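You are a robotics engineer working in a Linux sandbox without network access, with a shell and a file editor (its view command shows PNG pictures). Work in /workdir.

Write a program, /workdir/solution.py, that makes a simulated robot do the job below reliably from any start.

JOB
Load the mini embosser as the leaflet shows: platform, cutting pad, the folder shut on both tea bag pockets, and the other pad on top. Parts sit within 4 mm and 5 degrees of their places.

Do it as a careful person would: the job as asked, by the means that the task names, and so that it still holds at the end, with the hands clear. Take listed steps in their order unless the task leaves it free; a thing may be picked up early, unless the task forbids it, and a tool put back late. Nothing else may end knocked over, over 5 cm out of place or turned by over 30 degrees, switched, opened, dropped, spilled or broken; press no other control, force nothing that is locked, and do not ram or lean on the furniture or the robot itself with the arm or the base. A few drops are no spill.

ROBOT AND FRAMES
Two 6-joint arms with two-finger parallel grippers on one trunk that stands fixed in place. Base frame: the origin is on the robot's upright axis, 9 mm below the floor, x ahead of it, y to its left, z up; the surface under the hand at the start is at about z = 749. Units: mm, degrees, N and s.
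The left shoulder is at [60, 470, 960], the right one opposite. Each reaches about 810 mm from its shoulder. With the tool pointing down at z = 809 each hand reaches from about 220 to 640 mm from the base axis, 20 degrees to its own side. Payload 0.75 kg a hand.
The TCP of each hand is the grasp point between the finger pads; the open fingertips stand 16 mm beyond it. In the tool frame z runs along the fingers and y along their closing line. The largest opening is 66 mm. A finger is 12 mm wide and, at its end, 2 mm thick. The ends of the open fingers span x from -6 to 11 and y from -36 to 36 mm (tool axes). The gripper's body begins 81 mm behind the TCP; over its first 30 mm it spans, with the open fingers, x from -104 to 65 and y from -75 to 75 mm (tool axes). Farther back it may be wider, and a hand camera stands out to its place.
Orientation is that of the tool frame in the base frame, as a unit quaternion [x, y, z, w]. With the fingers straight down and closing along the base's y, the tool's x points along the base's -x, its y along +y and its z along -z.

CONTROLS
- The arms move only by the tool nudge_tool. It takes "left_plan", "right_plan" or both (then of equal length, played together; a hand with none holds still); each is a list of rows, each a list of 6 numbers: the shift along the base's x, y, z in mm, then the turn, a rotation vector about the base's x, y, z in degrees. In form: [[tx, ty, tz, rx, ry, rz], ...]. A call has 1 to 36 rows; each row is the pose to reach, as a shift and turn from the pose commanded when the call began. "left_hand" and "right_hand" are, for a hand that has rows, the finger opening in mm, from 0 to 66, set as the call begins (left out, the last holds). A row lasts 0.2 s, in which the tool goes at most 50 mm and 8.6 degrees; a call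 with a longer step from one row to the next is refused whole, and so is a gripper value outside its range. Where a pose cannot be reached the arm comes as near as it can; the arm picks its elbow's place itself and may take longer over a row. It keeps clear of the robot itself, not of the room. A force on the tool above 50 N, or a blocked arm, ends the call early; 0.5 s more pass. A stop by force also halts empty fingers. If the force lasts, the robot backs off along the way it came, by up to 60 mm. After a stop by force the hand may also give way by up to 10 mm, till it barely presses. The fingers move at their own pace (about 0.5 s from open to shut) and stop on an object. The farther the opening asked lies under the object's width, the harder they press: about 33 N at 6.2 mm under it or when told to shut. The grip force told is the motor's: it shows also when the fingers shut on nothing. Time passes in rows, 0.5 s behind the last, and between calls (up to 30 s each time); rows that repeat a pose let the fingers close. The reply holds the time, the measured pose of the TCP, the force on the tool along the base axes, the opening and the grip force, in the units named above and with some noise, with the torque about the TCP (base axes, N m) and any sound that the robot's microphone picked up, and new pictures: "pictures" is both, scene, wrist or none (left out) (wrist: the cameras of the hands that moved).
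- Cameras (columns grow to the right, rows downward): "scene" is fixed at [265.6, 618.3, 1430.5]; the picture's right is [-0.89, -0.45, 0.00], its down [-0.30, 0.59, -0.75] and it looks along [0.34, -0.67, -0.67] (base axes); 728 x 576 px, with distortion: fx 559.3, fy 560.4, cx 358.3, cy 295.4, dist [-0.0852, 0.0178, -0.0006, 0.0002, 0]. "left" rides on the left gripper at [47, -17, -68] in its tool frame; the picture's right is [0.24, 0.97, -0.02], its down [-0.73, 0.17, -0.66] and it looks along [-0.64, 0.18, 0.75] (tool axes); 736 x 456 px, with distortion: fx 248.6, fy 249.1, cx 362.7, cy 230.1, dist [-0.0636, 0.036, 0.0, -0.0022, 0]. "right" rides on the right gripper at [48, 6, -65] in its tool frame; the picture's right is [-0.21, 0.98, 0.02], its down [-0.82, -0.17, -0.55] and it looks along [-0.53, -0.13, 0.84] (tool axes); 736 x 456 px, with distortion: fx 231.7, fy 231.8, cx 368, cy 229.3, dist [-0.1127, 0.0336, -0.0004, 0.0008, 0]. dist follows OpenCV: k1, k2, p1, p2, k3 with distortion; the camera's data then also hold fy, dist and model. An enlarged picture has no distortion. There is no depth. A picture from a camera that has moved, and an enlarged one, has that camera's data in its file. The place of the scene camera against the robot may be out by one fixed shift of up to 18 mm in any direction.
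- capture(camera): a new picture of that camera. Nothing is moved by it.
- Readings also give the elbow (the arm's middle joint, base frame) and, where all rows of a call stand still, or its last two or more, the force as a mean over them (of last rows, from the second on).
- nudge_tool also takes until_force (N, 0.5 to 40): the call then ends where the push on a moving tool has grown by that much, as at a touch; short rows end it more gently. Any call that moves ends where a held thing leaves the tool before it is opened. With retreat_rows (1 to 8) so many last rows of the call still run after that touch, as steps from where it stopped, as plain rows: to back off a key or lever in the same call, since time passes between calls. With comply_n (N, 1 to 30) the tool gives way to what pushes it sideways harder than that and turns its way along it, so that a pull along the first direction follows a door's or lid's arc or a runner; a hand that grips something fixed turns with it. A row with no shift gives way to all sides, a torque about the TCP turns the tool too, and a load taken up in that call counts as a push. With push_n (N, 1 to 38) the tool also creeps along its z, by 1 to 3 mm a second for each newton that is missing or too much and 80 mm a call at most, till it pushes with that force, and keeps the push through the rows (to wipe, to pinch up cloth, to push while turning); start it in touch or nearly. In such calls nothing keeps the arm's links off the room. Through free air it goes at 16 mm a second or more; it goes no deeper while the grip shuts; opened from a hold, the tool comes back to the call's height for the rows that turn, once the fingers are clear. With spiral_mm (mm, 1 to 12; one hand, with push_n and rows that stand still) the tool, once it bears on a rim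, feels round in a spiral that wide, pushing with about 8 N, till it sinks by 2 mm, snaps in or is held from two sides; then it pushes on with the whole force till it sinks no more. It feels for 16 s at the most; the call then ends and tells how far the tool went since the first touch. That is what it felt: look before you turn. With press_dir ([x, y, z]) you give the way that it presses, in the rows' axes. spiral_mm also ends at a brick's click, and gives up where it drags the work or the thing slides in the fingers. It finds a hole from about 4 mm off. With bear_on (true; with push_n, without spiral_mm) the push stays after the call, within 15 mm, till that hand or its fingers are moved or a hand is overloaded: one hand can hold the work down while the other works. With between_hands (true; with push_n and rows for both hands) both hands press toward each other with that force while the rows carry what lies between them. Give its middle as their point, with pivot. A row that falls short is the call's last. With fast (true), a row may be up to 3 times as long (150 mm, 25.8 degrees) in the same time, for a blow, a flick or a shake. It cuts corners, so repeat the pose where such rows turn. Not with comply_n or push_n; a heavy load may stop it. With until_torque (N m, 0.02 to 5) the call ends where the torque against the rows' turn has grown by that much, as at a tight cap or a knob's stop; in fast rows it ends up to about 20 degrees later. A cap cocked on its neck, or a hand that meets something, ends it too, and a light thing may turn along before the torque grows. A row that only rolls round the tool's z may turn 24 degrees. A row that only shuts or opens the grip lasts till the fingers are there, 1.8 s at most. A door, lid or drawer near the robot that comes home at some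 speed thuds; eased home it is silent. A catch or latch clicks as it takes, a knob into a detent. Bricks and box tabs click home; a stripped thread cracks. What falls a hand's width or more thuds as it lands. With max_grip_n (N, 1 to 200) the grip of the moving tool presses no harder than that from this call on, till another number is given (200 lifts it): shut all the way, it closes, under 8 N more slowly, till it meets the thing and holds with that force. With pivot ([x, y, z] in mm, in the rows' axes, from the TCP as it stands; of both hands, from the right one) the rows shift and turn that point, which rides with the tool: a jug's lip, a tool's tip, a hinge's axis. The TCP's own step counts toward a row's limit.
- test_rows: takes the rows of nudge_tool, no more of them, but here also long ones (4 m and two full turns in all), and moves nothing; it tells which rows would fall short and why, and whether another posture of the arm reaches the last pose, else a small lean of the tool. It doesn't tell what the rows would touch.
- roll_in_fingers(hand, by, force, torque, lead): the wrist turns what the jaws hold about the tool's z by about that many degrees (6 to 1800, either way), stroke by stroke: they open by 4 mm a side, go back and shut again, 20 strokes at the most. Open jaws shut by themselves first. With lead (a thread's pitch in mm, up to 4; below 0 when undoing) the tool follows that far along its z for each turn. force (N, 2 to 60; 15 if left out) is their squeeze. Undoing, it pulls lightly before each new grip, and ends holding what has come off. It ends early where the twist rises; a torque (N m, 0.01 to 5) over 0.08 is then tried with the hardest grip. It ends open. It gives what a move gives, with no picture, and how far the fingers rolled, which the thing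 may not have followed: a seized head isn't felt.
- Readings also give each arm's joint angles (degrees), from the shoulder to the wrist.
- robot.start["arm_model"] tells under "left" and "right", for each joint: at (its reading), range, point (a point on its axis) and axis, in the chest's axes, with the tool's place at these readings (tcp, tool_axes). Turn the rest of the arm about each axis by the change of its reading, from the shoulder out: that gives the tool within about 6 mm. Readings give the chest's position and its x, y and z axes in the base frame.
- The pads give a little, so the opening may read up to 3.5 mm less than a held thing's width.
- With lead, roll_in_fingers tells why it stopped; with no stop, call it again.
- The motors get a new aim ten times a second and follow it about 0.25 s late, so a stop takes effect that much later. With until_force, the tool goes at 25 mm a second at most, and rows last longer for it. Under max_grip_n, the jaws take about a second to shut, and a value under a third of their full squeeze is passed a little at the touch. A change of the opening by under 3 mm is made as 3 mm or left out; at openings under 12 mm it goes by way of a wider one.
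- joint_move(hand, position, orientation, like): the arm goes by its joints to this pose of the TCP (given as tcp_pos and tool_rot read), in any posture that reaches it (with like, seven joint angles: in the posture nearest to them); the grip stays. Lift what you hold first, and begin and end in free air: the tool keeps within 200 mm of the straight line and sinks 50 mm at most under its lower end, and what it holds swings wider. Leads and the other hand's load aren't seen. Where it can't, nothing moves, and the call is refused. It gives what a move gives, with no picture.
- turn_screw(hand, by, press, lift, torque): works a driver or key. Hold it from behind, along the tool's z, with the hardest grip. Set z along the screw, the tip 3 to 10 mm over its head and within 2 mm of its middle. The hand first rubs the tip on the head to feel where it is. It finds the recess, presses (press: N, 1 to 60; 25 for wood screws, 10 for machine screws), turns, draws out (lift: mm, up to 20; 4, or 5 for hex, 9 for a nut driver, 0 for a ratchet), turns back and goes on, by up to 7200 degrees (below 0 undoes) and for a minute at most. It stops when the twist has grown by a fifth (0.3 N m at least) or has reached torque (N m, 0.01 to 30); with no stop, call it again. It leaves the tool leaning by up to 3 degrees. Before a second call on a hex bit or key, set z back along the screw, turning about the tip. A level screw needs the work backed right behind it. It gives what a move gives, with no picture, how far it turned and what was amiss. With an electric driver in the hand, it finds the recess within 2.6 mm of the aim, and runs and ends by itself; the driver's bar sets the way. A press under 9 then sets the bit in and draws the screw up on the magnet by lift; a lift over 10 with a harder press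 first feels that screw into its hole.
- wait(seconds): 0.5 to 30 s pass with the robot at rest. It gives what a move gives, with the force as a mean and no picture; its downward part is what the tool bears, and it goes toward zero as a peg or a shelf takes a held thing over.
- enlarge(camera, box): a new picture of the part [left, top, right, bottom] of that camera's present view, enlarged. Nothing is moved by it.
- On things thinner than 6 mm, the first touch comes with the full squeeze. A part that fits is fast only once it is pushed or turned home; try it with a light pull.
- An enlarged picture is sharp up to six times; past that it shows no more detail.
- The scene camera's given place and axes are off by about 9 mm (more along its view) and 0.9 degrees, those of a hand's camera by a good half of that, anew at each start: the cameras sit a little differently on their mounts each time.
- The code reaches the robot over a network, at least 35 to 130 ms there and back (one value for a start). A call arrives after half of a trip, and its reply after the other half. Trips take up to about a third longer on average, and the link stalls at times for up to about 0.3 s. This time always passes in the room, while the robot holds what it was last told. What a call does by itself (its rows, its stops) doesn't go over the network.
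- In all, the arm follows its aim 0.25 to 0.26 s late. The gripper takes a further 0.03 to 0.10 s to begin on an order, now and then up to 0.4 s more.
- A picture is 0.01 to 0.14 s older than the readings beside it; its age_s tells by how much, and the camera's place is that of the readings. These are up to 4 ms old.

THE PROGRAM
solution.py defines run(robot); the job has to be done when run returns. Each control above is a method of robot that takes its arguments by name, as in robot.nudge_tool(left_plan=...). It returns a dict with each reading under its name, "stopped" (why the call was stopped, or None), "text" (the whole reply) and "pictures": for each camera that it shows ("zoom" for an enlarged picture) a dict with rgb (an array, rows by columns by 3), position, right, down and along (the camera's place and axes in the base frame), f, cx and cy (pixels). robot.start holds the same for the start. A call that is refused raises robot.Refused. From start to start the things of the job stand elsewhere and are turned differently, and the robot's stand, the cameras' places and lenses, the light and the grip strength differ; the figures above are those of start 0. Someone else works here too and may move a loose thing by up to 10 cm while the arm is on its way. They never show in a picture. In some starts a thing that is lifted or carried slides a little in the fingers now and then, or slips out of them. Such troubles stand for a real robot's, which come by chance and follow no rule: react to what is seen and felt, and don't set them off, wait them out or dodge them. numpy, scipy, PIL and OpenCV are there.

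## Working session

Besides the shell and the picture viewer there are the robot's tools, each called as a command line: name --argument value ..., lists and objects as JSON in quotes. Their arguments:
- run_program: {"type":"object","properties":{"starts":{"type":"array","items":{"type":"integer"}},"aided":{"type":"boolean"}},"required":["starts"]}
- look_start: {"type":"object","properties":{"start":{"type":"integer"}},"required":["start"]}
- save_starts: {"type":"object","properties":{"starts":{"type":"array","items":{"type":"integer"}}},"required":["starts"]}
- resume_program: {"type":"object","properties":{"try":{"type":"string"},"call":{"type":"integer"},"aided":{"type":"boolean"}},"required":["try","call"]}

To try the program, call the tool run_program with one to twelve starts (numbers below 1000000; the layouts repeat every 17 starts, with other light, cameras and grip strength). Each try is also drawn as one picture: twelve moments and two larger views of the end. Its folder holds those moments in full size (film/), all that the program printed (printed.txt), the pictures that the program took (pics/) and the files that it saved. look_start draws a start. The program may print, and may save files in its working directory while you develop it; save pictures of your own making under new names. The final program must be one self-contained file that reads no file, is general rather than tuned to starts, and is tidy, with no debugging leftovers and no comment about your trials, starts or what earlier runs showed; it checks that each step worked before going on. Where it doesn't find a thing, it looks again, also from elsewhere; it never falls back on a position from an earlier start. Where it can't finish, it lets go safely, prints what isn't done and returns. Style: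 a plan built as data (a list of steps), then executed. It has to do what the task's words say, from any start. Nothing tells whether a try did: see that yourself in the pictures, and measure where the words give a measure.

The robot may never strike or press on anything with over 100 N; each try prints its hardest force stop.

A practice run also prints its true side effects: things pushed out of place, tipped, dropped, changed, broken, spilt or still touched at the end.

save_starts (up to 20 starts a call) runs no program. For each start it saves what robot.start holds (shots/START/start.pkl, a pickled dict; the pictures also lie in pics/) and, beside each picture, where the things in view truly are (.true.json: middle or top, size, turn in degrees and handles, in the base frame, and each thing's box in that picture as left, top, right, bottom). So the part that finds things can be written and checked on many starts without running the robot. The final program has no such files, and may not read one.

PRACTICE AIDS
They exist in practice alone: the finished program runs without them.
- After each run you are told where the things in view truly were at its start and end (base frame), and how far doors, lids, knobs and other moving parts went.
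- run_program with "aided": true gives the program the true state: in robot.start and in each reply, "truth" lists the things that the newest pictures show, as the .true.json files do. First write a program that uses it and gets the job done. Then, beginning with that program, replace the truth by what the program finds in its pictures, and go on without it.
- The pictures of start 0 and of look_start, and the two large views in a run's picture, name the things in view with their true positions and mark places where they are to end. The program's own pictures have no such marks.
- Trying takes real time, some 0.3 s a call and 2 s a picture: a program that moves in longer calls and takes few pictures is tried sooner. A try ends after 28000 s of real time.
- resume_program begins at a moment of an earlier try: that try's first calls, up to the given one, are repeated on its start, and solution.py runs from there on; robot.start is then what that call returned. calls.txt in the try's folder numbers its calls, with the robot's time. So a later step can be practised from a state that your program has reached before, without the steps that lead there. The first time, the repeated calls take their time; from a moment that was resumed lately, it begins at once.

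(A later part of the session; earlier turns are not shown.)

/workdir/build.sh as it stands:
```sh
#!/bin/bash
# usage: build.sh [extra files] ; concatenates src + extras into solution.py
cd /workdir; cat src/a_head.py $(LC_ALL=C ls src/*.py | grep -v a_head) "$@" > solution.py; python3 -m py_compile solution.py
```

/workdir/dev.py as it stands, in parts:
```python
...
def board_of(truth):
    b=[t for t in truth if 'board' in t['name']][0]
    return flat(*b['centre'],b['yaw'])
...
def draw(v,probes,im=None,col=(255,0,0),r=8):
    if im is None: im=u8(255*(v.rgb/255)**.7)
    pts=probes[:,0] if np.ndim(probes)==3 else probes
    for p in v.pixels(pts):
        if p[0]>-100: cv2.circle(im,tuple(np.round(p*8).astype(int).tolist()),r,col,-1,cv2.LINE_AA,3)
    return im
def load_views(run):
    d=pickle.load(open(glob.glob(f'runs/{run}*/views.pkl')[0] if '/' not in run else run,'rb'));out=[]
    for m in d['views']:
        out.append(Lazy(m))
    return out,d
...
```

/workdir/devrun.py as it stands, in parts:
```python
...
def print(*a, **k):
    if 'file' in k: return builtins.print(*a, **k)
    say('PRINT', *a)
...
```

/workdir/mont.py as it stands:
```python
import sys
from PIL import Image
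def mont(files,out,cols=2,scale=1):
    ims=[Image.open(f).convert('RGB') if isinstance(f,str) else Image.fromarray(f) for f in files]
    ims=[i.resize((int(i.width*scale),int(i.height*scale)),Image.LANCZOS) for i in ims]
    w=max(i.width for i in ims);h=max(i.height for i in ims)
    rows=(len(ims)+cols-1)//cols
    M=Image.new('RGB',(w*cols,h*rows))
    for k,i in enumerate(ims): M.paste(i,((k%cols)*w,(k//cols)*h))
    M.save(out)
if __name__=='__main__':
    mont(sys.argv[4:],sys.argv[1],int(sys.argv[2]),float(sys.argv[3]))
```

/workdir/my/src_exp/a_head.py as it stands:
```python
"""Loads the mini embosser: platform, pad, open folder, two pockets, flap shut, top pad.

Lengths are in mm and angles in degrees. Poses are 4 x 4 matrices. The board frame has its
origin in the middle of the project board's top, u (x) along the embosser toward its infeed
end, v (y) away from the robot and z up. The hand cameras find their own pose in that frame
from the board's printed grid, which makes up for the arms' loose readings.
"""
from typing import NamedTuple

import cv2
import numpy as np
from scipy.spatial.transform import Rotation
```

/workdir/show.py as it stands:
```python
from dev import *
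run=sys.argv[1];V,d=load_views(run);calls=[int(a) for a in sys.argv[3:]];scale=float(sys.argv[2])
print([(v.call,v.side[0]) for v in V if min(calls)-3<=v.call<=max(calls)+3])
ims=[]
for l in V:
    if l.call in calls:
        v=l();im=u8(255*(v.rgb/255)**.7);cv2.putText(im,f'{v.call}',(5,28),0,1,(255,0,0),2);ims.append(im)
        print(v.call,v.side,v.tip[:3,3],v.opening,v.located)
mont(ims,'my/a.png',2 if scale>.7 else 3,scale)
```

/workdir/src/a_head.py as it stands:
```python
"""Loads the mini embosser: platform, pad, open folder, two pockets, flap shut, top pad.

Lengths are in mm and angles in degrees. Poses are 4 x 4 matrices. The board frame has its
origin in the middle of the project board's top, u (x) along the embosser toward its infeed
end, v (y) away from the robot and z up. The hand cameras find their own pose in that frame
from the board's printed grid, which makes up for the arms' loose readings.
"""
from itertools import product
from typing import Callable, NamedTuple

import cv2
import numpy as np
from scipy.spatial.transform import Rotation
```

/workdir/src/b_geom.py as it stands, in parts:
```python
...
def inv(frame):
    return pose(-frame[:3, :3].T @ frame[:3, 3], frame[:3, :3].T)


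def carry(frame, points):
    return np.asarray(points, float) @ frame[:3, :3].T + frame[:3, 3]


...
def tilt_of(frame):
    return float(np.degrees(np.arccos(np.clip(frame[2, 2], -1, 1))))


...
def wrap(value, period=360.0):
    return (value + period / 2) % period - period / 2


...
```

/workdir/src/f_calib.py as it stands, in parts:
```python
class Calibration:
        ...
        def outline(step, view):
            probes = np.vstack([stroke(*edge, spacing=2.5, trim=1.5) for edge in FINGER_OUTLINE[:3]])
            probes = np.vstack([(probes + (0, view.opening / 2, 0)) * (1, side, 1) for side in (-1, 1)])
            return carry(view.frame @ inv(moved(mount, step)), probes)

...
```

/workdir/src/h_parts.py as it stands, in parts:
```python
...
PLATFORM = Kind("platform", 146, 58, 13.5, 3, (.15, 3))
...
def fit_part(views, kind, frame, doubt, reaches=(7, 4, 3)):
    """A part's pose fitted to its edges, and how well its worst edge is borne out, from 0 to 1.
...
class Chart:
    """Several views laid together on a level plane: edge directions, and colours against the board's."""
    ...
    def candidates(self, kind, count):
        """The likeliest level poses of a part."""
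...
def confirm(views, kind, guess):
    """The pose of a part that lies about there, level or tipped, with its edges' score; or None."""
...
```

run_program --starts '[3,5]' --aided true

```text
start 3: the program ran to its end; ended at 206 s after 88 calls; force stops 0; side effects: none; picture: runs/033_start3/film.png
truly, at the start (base frame, mm): mini platform middle [568.0, -313.0, 755.0], turned 99.0 degrees; mini cutting pad middle [479.0, -321.0, 760.0], turned -88.0 degrees; mini embossing folder middle [339.0, 125.0, 761.0], turned 92.0 degrees; small tea bag pocket middle [349.0, -33.0, 759.0], turned -82.0 degrees; small tea bag pocket middle [356.0, -147.0, 759.0], turned -90.0 degrees; mini cutting pad middle [376.0, -327.0, 760.0], turned -86.0 degrees; mini folder flap middle [282.0, 123.0, 761.0], turned to 180.0 degrees (shut 0.0, open 180.0); mini crank middle [512.0, -6.0, 814.0], turned to -0.0 degrees (shut 0.0, open 360.0); grey project board middle [463.0, -101.0, 748.0], turned -87.0 degrees; mini embosser middle [535.0, -34.0, 797.0], turned -87.0 degrees; mini roller middle [533.0, -12.0, 767.0], turned to -0.0 degrees (shut 0.0, open 360.0)
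truly, at the end (base frame, mm): mini platform middle [544.0, -215.0, 773.0], turned -87.0 degrees; mini cutting pad middle [479.0, -321.0, 760.0], turned -88.0 degrees; mini embossing folder middle [339.0, 125.0, 761.0], turned 92.0 degrees; small tea bag pocket middle [349.0, -33.0, 759.0], turned -82.0 degrees; small tea bag pocket middle [356.0, -147.0, 759.0], turned -90.0 degrees; mini cutting pad middle [376.0, -327.0, 760.0], turned -86.0 degrees; mini folder flap middle [282.0, 123.0, 761.0], turned to 180.0 degrees (shut 0.0, open 180.0); grey project board middle [463.0, -101.0, 748.0], turned -87.0 degrees; mini crank middle [512.0, -6.0, 814.0], turned to -0.0 degrees (shut 0.0, open 360.0); mini embosser middle [535.0, -34.0, 797.0], turned -87.0 degrees
truly, parts that move: mini folder flap turns from 0 (shut) to 180 (open) degrees: 180 at the start, 180 to 180 on the way, 180 at the end; mini crank turns from 0 (shut) to 360 (open) degrees: -0 at the start, -0 to -0 on the way, -0 at the end; mini roller turns from 0 (shut) to 360 (open) degrees: -0 at the start, -0 to -0 on the way, -0 at the end

start 5: the program ran to its end; ended at 506 s after 175 calls; force stops 0; side effects: none; picture: runs/033_start5/film.png
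truly, at the start (base frame, mm): mini platform middle [443.0, -326.0, 750.0], turned -95.0 degrees; mini cutting pad middle [364.0, -317.0, 754.0], turned -93.0 degrees; mini embossing folder middle [259.0, 142.0, 756.0], turned -92.0 degrees; small tea bag pocket middle [260.0, -18.0, 753.0], turned -87.0 degrees; small tea bag pocket middle [257.0, -133.0, 753.0], turned -95.0 degrees; mini cutting pad middle [261.0, -314.0, 754.0], turned -91.0 degrees; mini crank middle [425.0, -7.0, 809.0], turned to -0.0 degrees (shut 0.0, open 360.0); mini folder flap middle [316.0, 140.0, 756.0], turned to 180.0 degrees (shut 0.0, open 180.0); mini embosser middle [445.0, -37.0, 792.0], turned -92.0 degrees; mini roller middle [445.0, -14.0, 762.0], turned to -0.0 degrees (shut 0.0, open 360.0); grey project board middle [368.0, -97.0, 743.0], turned -92.0 degrees; leaflet middle [664.0, -143.0, 863.0], turned -90.0 degrees
truly, at the end (base frame, mm): mini platform middle [438.0, -114.0, 780.0], turned -93.0 degrees; mini cutting pad middle [437.0, -119.0, 788.0], turned -83.0 degrees; mini embossing folder middle [529.0, -108.0, 744.0], turned -79.0 degrees; small tea bag pocket middle [260.0, -18.0, 753.0], turned -87.0 degrees; small tea bag pocket middle [257.0, -133.0, 753.0], turned -95.0 degrees; mini cutting pad middle [261.0, -314.0, 754.0], turned -91.0 degrees; grey project board middle [368.0, -97.0, 743.0], turned -92.0 degrees; mini crank middle [423.0, -7.0, 809.0], turned to -0.1 degrees (shut 0.0, open 360.0); mini embosser middle [443.0, -37.0, 792.0], turned -93.0 degrees; mini folder flap middle [529.0, -108.0, 747.0], turned to -0.0 degrees (shut 0.0, open 180.0); leaflet middle [664.0, -143.0, 863.0], turned -90.0 degrees
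truly, parts that move: mini crank turns from 0 (shut) to 360 (open) degrees: -0 at the start, -0.1 to -0 on the way, -0.1 at the end; mini folder flap turns from 0 (shut) to 180 (open) degrees: 180 at the start, -0 to 180 on the way, -0 at the end; mini roller turns from 0 (shut) to 360 (open) degrees: -0 at the start, -0.1 to -0 on the way, -0.1 at the end
```

```bash
cd /workdir && cat runs/032*/dev.txt | cut -c1-220
```

```text
cat: 'runs/032*/dev.txt': No such file or directory
```

```bash
cd /workdir
tail -n 60 runs/033*/dev.txt | cut -c1-220 | grep -v checkpoint
```

```text
==> runs/033_start3/dev.txt <==
[32] took platform [218.3  93.   12.9] -173.7 t0 TRUE[218.  96.   7.] -173.0 t0  open 57.5 32.7 held [-7.43  0.   -6.74] end [255.   80.   13.5] 0.0 t0
[33]  hand [ 0.6  0.  -0.2] droop 0.1 [219.7  92.5  29. ] -173.7 t0 TRUE[219.  94.  23.] -173.0 t0 
[40]  hand [-0.1  0.   4.1] droop 3.8 [254.6  80.3  17.9] 0.1 t0 TRUE[255.  82.  11.] 0.0 t3 
[54] took platform [255.6  79.9  12.6] 0.2 t0 TRUE[255.  83.   7.] 1.0 t0  open 57.3 32.4 held [ 9.85  0.   -3.18] end [15.  75.  43.7] 0.0 t0
[55]  hand [0.3 0.  0.2] droop 0.1 [255.4  78.7  27.6] 0.4 t0 TRUE[256.  80.  22.] 1.0 t0 
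[56]  hand [-0.2  0.   0.1] droop 0.5 [180.8  73.9  54. ] -0.0 t0 TRUE[180.  75.  48.] 1.0 t0 
[57] !! stopped in row 9 (right hand): the held thing left the tool; the commanded pose is now the measured one []
[57] PRINT the platform on the embosser's bed: the right arm was stopped: stopped in row 9 (right hand): the held thing left the tool; the commanded pose is now the measured one
[60] CHECK platform (20, 60) [120.8  75.5  50.7] 0.5 t0 TRUE[118.  75.  25.] 0.0 t15   
[67] PRINT the platform on the embosser's bed: the fingers missed the platform
[70] CHECK platform (20, 70) [118.6  75.1  45.3] 0.8 t6 TRUE[118.  75.  25.] 0.0 t15   
[75] PRINT the platform on the embosser's bed: the fingers missed the platform
[78] CHECK platform (20, 78) [118.8  74.7  42.3] 0.2 t4 TRUE[118.  75.  25.] 0.0 t15   
[84] PRINT the platform on the embosser's bed: the fingers missed the platform
[87] CHECK platform (20, 87) [119.9  74.4  45.1] -0.4 t0 TRUE[118.  75.  25.] 0.0 t15   
[87] PRINT Stopped, as it did not work in several attempts. Not done: the platform on the embosser's bed; a cutting pad on the platform; the open folder on the pad; the inner pocket in the folder; the outer pocket in the
[88] cpu 25.342330242

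==> runs/033_start5/dev.txt <==
[28] took platform [226.9  83.1  13.1] -2.6 t0 TRUE[226.  84.   7.] -3.0 t0  open 57.3 32.0 held [ 9.19  0.   -3.88] end [15.  75.  43.7] 0.0 t0
[29]  hand [-0.3  0.  -0.1] droop 0.1 [227.3  81.   29.7] -2.5 t0 TRUE[226.  81.  24.] -3.0 t0 
[30]  hand [-1.7  0.   1.5] droop 3.0 [182.   74.6  52.5] -0.1 t0 TRUE[180.  74.  48.] 0.0 t0 
[33]  hand [ 1.3  0.  -1.1] droop 0.6 [13.2 74.6 52.7] -0.2 t0 TRUE[12. 74. 47.] 0.0 t0 
[41] CHECK platform (19, 41) [12.5 73.2 61.6] -0.5 t2 TRUE[15. 76. 37.] 0.0 t0   
[47] PRINT the platform on the embosser's bed: the fingers missed the platform
[51] CHECK platform (19, 51) [12.5 73.1 61.5] -0.4 t2 TRUE[15. 76. 37.] 0.0 t0   
[57] PRINT the platform on the embosser's bed: the fingers missed the platform
[61] CHECK platform (19, 61) [15.4 75.3 43.6] -0.6 t0 TRUE[15. 76. 37.] 0.0 t0   
[70] took cutting pad [220.5   3.3  11.8] -1.0 t0 TRUE[220.   3.  11.] -1.0 t0  open 57.9 2.7 held [ 0.16  0.   -3.93] end [15.  75.  46.7] 0.0 t0
[71]  hand [2.8 0.  0. ] droop 1.9 [217.8   3.9  33.4] -1.1 t0 TRUE[220.   4.  28.] -1.0 t1 
[72]  hand [-1.5  0.   0. ] droop 3.4 [36.9 -2.4 64. ] 0.1 t0 TRUE[37. -3. 59.] 0.0 t1 
[79] CHECK cutting pad (61, 79) [14.5 75.5 46.7] -0.8 t0 TRUE[14. 75. 45.] 0.0 t0   
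[88]  pinch left 1.0  TRUE[-223.  -64.   83.]  t 180.0
[88] scooped [-235.3 -115.1   14.2] 0.1 t0 -> [-226.4 -118.1   77.5] 1.1 t25 TRUE[-225. -121.   76.] 1.0 t25 
[89]  pinch left 1.0  TRUE[-79. -92. 110.]  t 180.0
[95]  pinch right 1.0 [-83.  -89.3 115.9] 0.4 t66 TRUE[-78. -92. 110.]  t 179.2
[100]  pinch right 1.0 [ 29.6 -61.7 127.7] 0.2 t90 TRUE[ 35. -62. 122.]  t 180.0
[108]  pinch right 1.1 [ 17.6 106.1  79.3] -0.1 t90 TRUE[ 22. 107.  72.]  t 12.9
[109] !! None ['heard: thud']
[112] CHECK folder (79, 112) None TRUE[  5. 161.   1.] 13.0 t13  TRUE[  5. 161.   4.]  t -0.0 
[131] PRINT the open folder on the pad: no folder is to be seen
[134] CHECK folder (79, 134) None TRUE[  5. 161.   1.] 13.0 t13  TRUE[  5. 161.   4.]  t -0.0 
[151] PRINT the open folder on the pad: no folder is to be seen
[154] CHECK folder (79, 154) None TRUE[  5. 161.   1.] 13.0 t13  TRUE[  5. 161.   4.]  t -0.0 
[171] PRINT the open folder on the pad: no folder is to be seen
[174] CHECK folder (79, 174) None TRUE[  5. 161.   1.] 13.0 t13  TRUE[  5. 161.   4.]  t -0.0 
[174] PRINT Stopped, as it did not work in several attempts. Not done: the open folder on the pad; the inner pocket in the folder; the outer pocket in the folder; the folder shut; the other pad on top.
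[175] cpu 84.01749416300001
```

```bash
cd /workdir && python3 show.py 033_start5 0.6 41 82 86 88 89 91 94 97 100 101 102 107; cat > tr.py <<'E'
from dev import *
V,d=load_views(sys.argv[1]);b=[t for t in d['start']['truth'] if 'board' in t['name']][0];B=inv(board_of(d['start']['truth']));a,z=int(sys.argv[2]),int(sys.argv[3])
for c,n,r in d['replies']:
    if a<=c<=z and r.get('truth'):
        print(c,' | '.join(f"{t['name'].split()[-1]} {carry(B,t['centre']).round().astype(int).tolist()} {wrap(t['yaw']-b['yaw']) if 'yaw' in t else ''} {t.get('tilt','')} {t.get('now','')}"+(f" piv{carry(B,t['pivot']).round().astype(int).tolist()} ax{(B[:3,:3]@t['axis']).round(2).tolist()}" if 'pivot' in t else '') for t in r['truth'] if any(k in t['name'] for k in sys.argv[4:])))
E
python3 tr.py 033_start5 84 110 folder
```

```text
[(41, 'r'), (51, 'r'), (61, 'r'), (62, 'r'), (65, 'r'), (67, 'r'), (71, 'r'), (72, 'r'), (79, 'r'), (81, 'l'), (83, 'l'), (86, 'l'), (88, 'l'), (89, 'l'), (91, 'r'), (94, 'r'), (97, 'l'), (100, 'r'), (101, 'r'), (102, 'r'), (108, 'r'), (110, 'r')]
41 right [ 32.03  79.07 121.41] 65.9 True
86 left [-286.87 -105.51   14.38] 24.3 True
88 left [-277.9  -109.44  100.45] 1.0 True
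89 left [-143.47 -108.58   80.95] 1.0 True
91 right [ -8.81 -68.38 148.42] 39.8 True
94 right [-52.34 -85.99 119.26] 39.8 True
97 left [-192.63  -99.84  104.01] 30.1 True
100 right [ 59.6  -61.61 135.08] 1.0 True
101 right [ 54.07  16.16 128.02] 1.0 True
102 right [ 48.21 105.11 101.78] 1.0 True
84 folder [-235, -117, 13] 0.0 0  | flap [-235, -60, 13]   180.0 piv[-235, -88, 15] ax[-1.0, -0.0, 0.0]
85 folder [-235, -117, 13] 0.0 0  | flap [-235, -60, 13]   180.0 piv[-235, -88, 15] ax[-1.0, -0.0, 0.0]
86 folder [-235, -117, 13] 0.0 0  | flap [-235, -60, 13]   180.0 piv[-235, -88, 15] ax[-1.0, -0.0, 0.0]
87 folder [-231, -117, 15] 1.0 3  | flap [-231, -61, 18]   180.0 piv[-231, -89, 19] ax[-1.0, -0.01, 0.02]
88 folder [-225, -121, 76] 1.0 25  | flap [-223, -64, 83]   180.0 piv[-224, -93, 81] ax[-0.91, -0.02, 0.41]
89 folder [-88, -115, 60] -1.0 65  | flap [-79, -92, 110]   180.0 piv[-83, -105, 86] ax[-0.98, 0.03, 0.19]
90 folder [-88, -116, 60] -1.0 65  | flap [-79, -92, 110]   180.0 piv[-83, -105, 86] ax[-0.98, 0.03, 0.19]
91 folder [-88, -116, 60] -1.0 65  | flap [-79, -92, 110]   180.0 piv[-83, -105, 86] ax[-0.98, 0.03, 0.19]
92 folder [-88, -116, 60] -1.0 65  | flap [-79, -92, 110]   180.0 piv[-83, -105, 86] ax[-0.98, 0.03, 0.19]
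93 folder [-88, -116, 60] -1.0 65  | flap [-78, -92, 110]   180.0 piv[-83, -105, 86] ax[-0.98, 0.03, 0.19]
94 folder [-88, -116, 60] -1.0 65  | flap [-78, -92, 110]   180.0 piv[-83, -105, 86] ax[-0.98, 0.03, 0.19]
95 folder [-88, -116, 60] -1.0 65  | flap [-78, -92, 110]   179.2 piv[-83, -106, 86] ax[-0.98, 0.03, 0.19]
96 folder [-88, -116, 60] -1.0 66  | flap [-79, -93, 110]   180.0 piv[-83, -106, 86] ax[-0.98, 0.03, 0.19]
97 folder [-88, -116, 60] -1.0 66  | flap [-79, -93, 110]   180.0 piv[-83, -106, 86] ax[-0.98, 0.03, 0.19]
98 folder [-88, -116, 60] -1.0 66  | flap [-79, -93, 110]   180.0 piv[-83, -106, 86] ax[-0.98, 0.03, 0.19]
99 folder [-88, -116, 60] -1.0 66  | flap [-79, -93, 110]   180.0 piv[-83, -106, 86] ax[-0.98, 0.03, 0.19]
100 folder [30, -62, 66] 0.0 90  | flap [35, -62, 122]   180.0 piv[32, -64, 94] ax[-1.0, -0.0, 0.08]
101 folder [27, 16, 56] 0.0 90  | flap [29, 16, 113]   180.0 piv[29, 14, 85] ax[-1.0, -0.0, 0.03]
102 folder [22, 75, 53] 0.0 8  | flap [23, 105, 87]   98.1 piv[22, 103, 59] ax[-1.0, 0.01, 0.03]
103 folder [18, 78, 50] -1.0 3  | flap [19, 108, 80]   88.2 piv[18, 106, 51] ax[-1.0, 0.01, 0.04]
104 folder [17, 77, 52] 0.0 6  | flap [18, 107, 80]   84.3 piv[17, 105, 51] ax[-1.0, -0.0, 0.04]
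105 folder [17, 77, 53] 1.0 8  | flap [18, 107, 80]   82.0 piv[17, 106, 51] ax[-1.0, -0.0, 0.04]
106 folder [21, 91, 70] 0.0 56  | flap [21, 109, 75]   31.8 piv[20, 108, 47] ax[-1.0, -0.0, 0.03]
107 folder [23, 97, 71] 0.0 75  | flap [22, 107, 72]   12.9 piv[21, 106, 44] ax[-1.0, 0.01, 0.03]
108 folder [23, 97, 71] 0.0 75  | flap [22, 107, 72]   12.9 piv[22, 106, 44] ax[-1.0, 0.01, 0.03]
109 folder [5, 161, 1] 13.0 13  | flap [5, 161, 4]   -0.0 piv[-1, 188, -4] ax[-0.97, -0.22, 0.05]
110 folder [5, 161, 1] 13.0 13  | flap [5, 161, 4]   -0.0 piv[-1, 188, -4] ax[-0.97, -0.22, 0.05]
```

View /workdir/my/a.png

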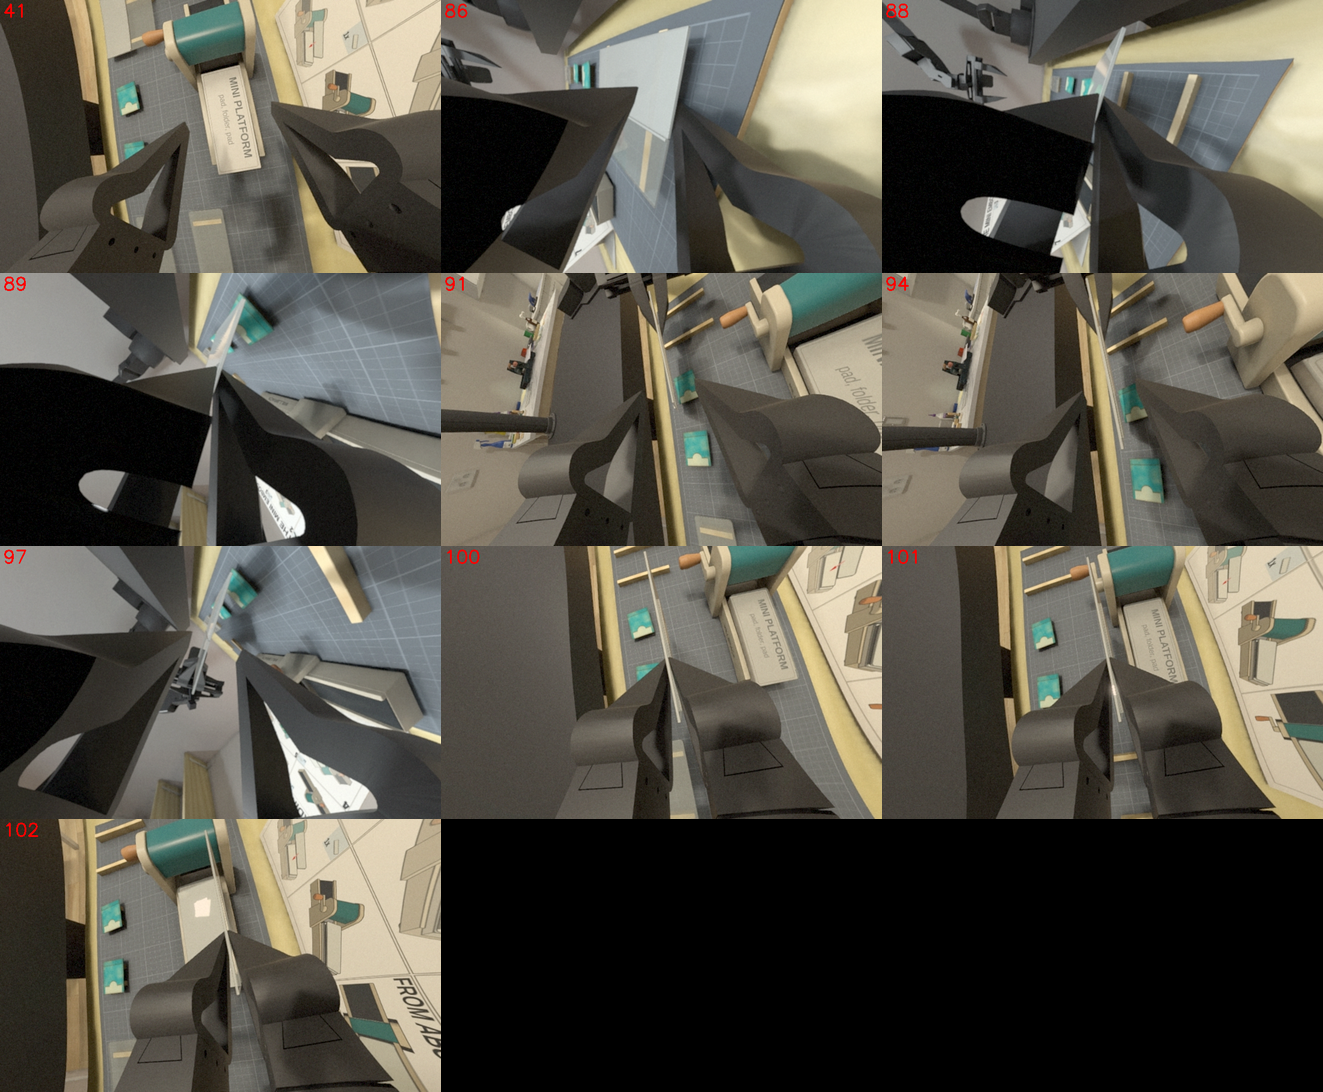

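```bash
cd /workdir
cat > t.py <<'E'
from dev import *
ims=[]
for run,calls in (('033_start3',(60,70)),('033_start5',(41,61))):
    V,d=load_views(run)
    for c in calls:
        v=[l for l in V if l.call==c][0]()
        im=None
        for g in Chart([v],(15,75,43.7),(110,60)).candidates(PLATFORM,3):
            f,s=fit_part([v],PLATFORM,g,(4,4,5,0,0,4,0),(9,5,3));r=confirm([v],PLATFORM,g)
            print(run,c,g[:3,3],f[:3,3],round(s,2),r and (r[0][:3,3],round(tilt_of(r[0])),round(r[1],2)))
            if r and im is None: im=draw(v,np.vstack(outline(PLATFORM,r[0],v.frame[:3,3])))
        ims.append(im)
mont(ims,'my/a.png',2,1)
E
python3 t.py
```

```text
033_start3 60 [125.   75.   43.7] [120.82  75.51  50.66] 0.73 (array([120.82,  75.51,  50.66]), 0, np.float64(0.73))
033_start3 60 [25.  77.  43.7] [25.9  76.61 42.03] 0.66 None
033_start3 60 [77.  29.  43.7] [77.78 31.16 54.8 ] 0.72 None
033_start3 70 [125.   75.   43.7] [120.33  75.17  49.76] 0.71 (array([118.57,  75.09,  45.33]), 6, np.float64(0.75))
033_start3 70 [25.  75.  43.7] [25.64 76.26 42.  ] 0.65 None
033_start3 70 [77.  29.  43.7] [77.25 30.85 56.28] 0.71 None
033_start5 41 [15.  71.  43.7] [15.71 72.7  44.75] 0.46 (array([12.5 , 73.21, 61.57]), 2, np.float64(0.84))
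033_start5 41 [17.  87.  43.7] [15.87 84.12 45.82] 0.4 None
033_start5 41 [ 59.  113.   43.7] [ 59.6  113.77  48.16] 0.47 None
033_start5 61 [15.  73.  43.7] [15.4  75.29 43.58] 0.91 (array([15.4 , 75.29, 43.58]), 0, np.float64(0.91))
033_start5 61 [31.  81.  43.7] [29.31 80.67 59.07] 0.85 None
033_start5 61 [17.  89.  43.7] [16.24 86.73 43.64] 0.4 (array([15.54, 80.22, 49.93]), 14, np.float64(0.69))
```

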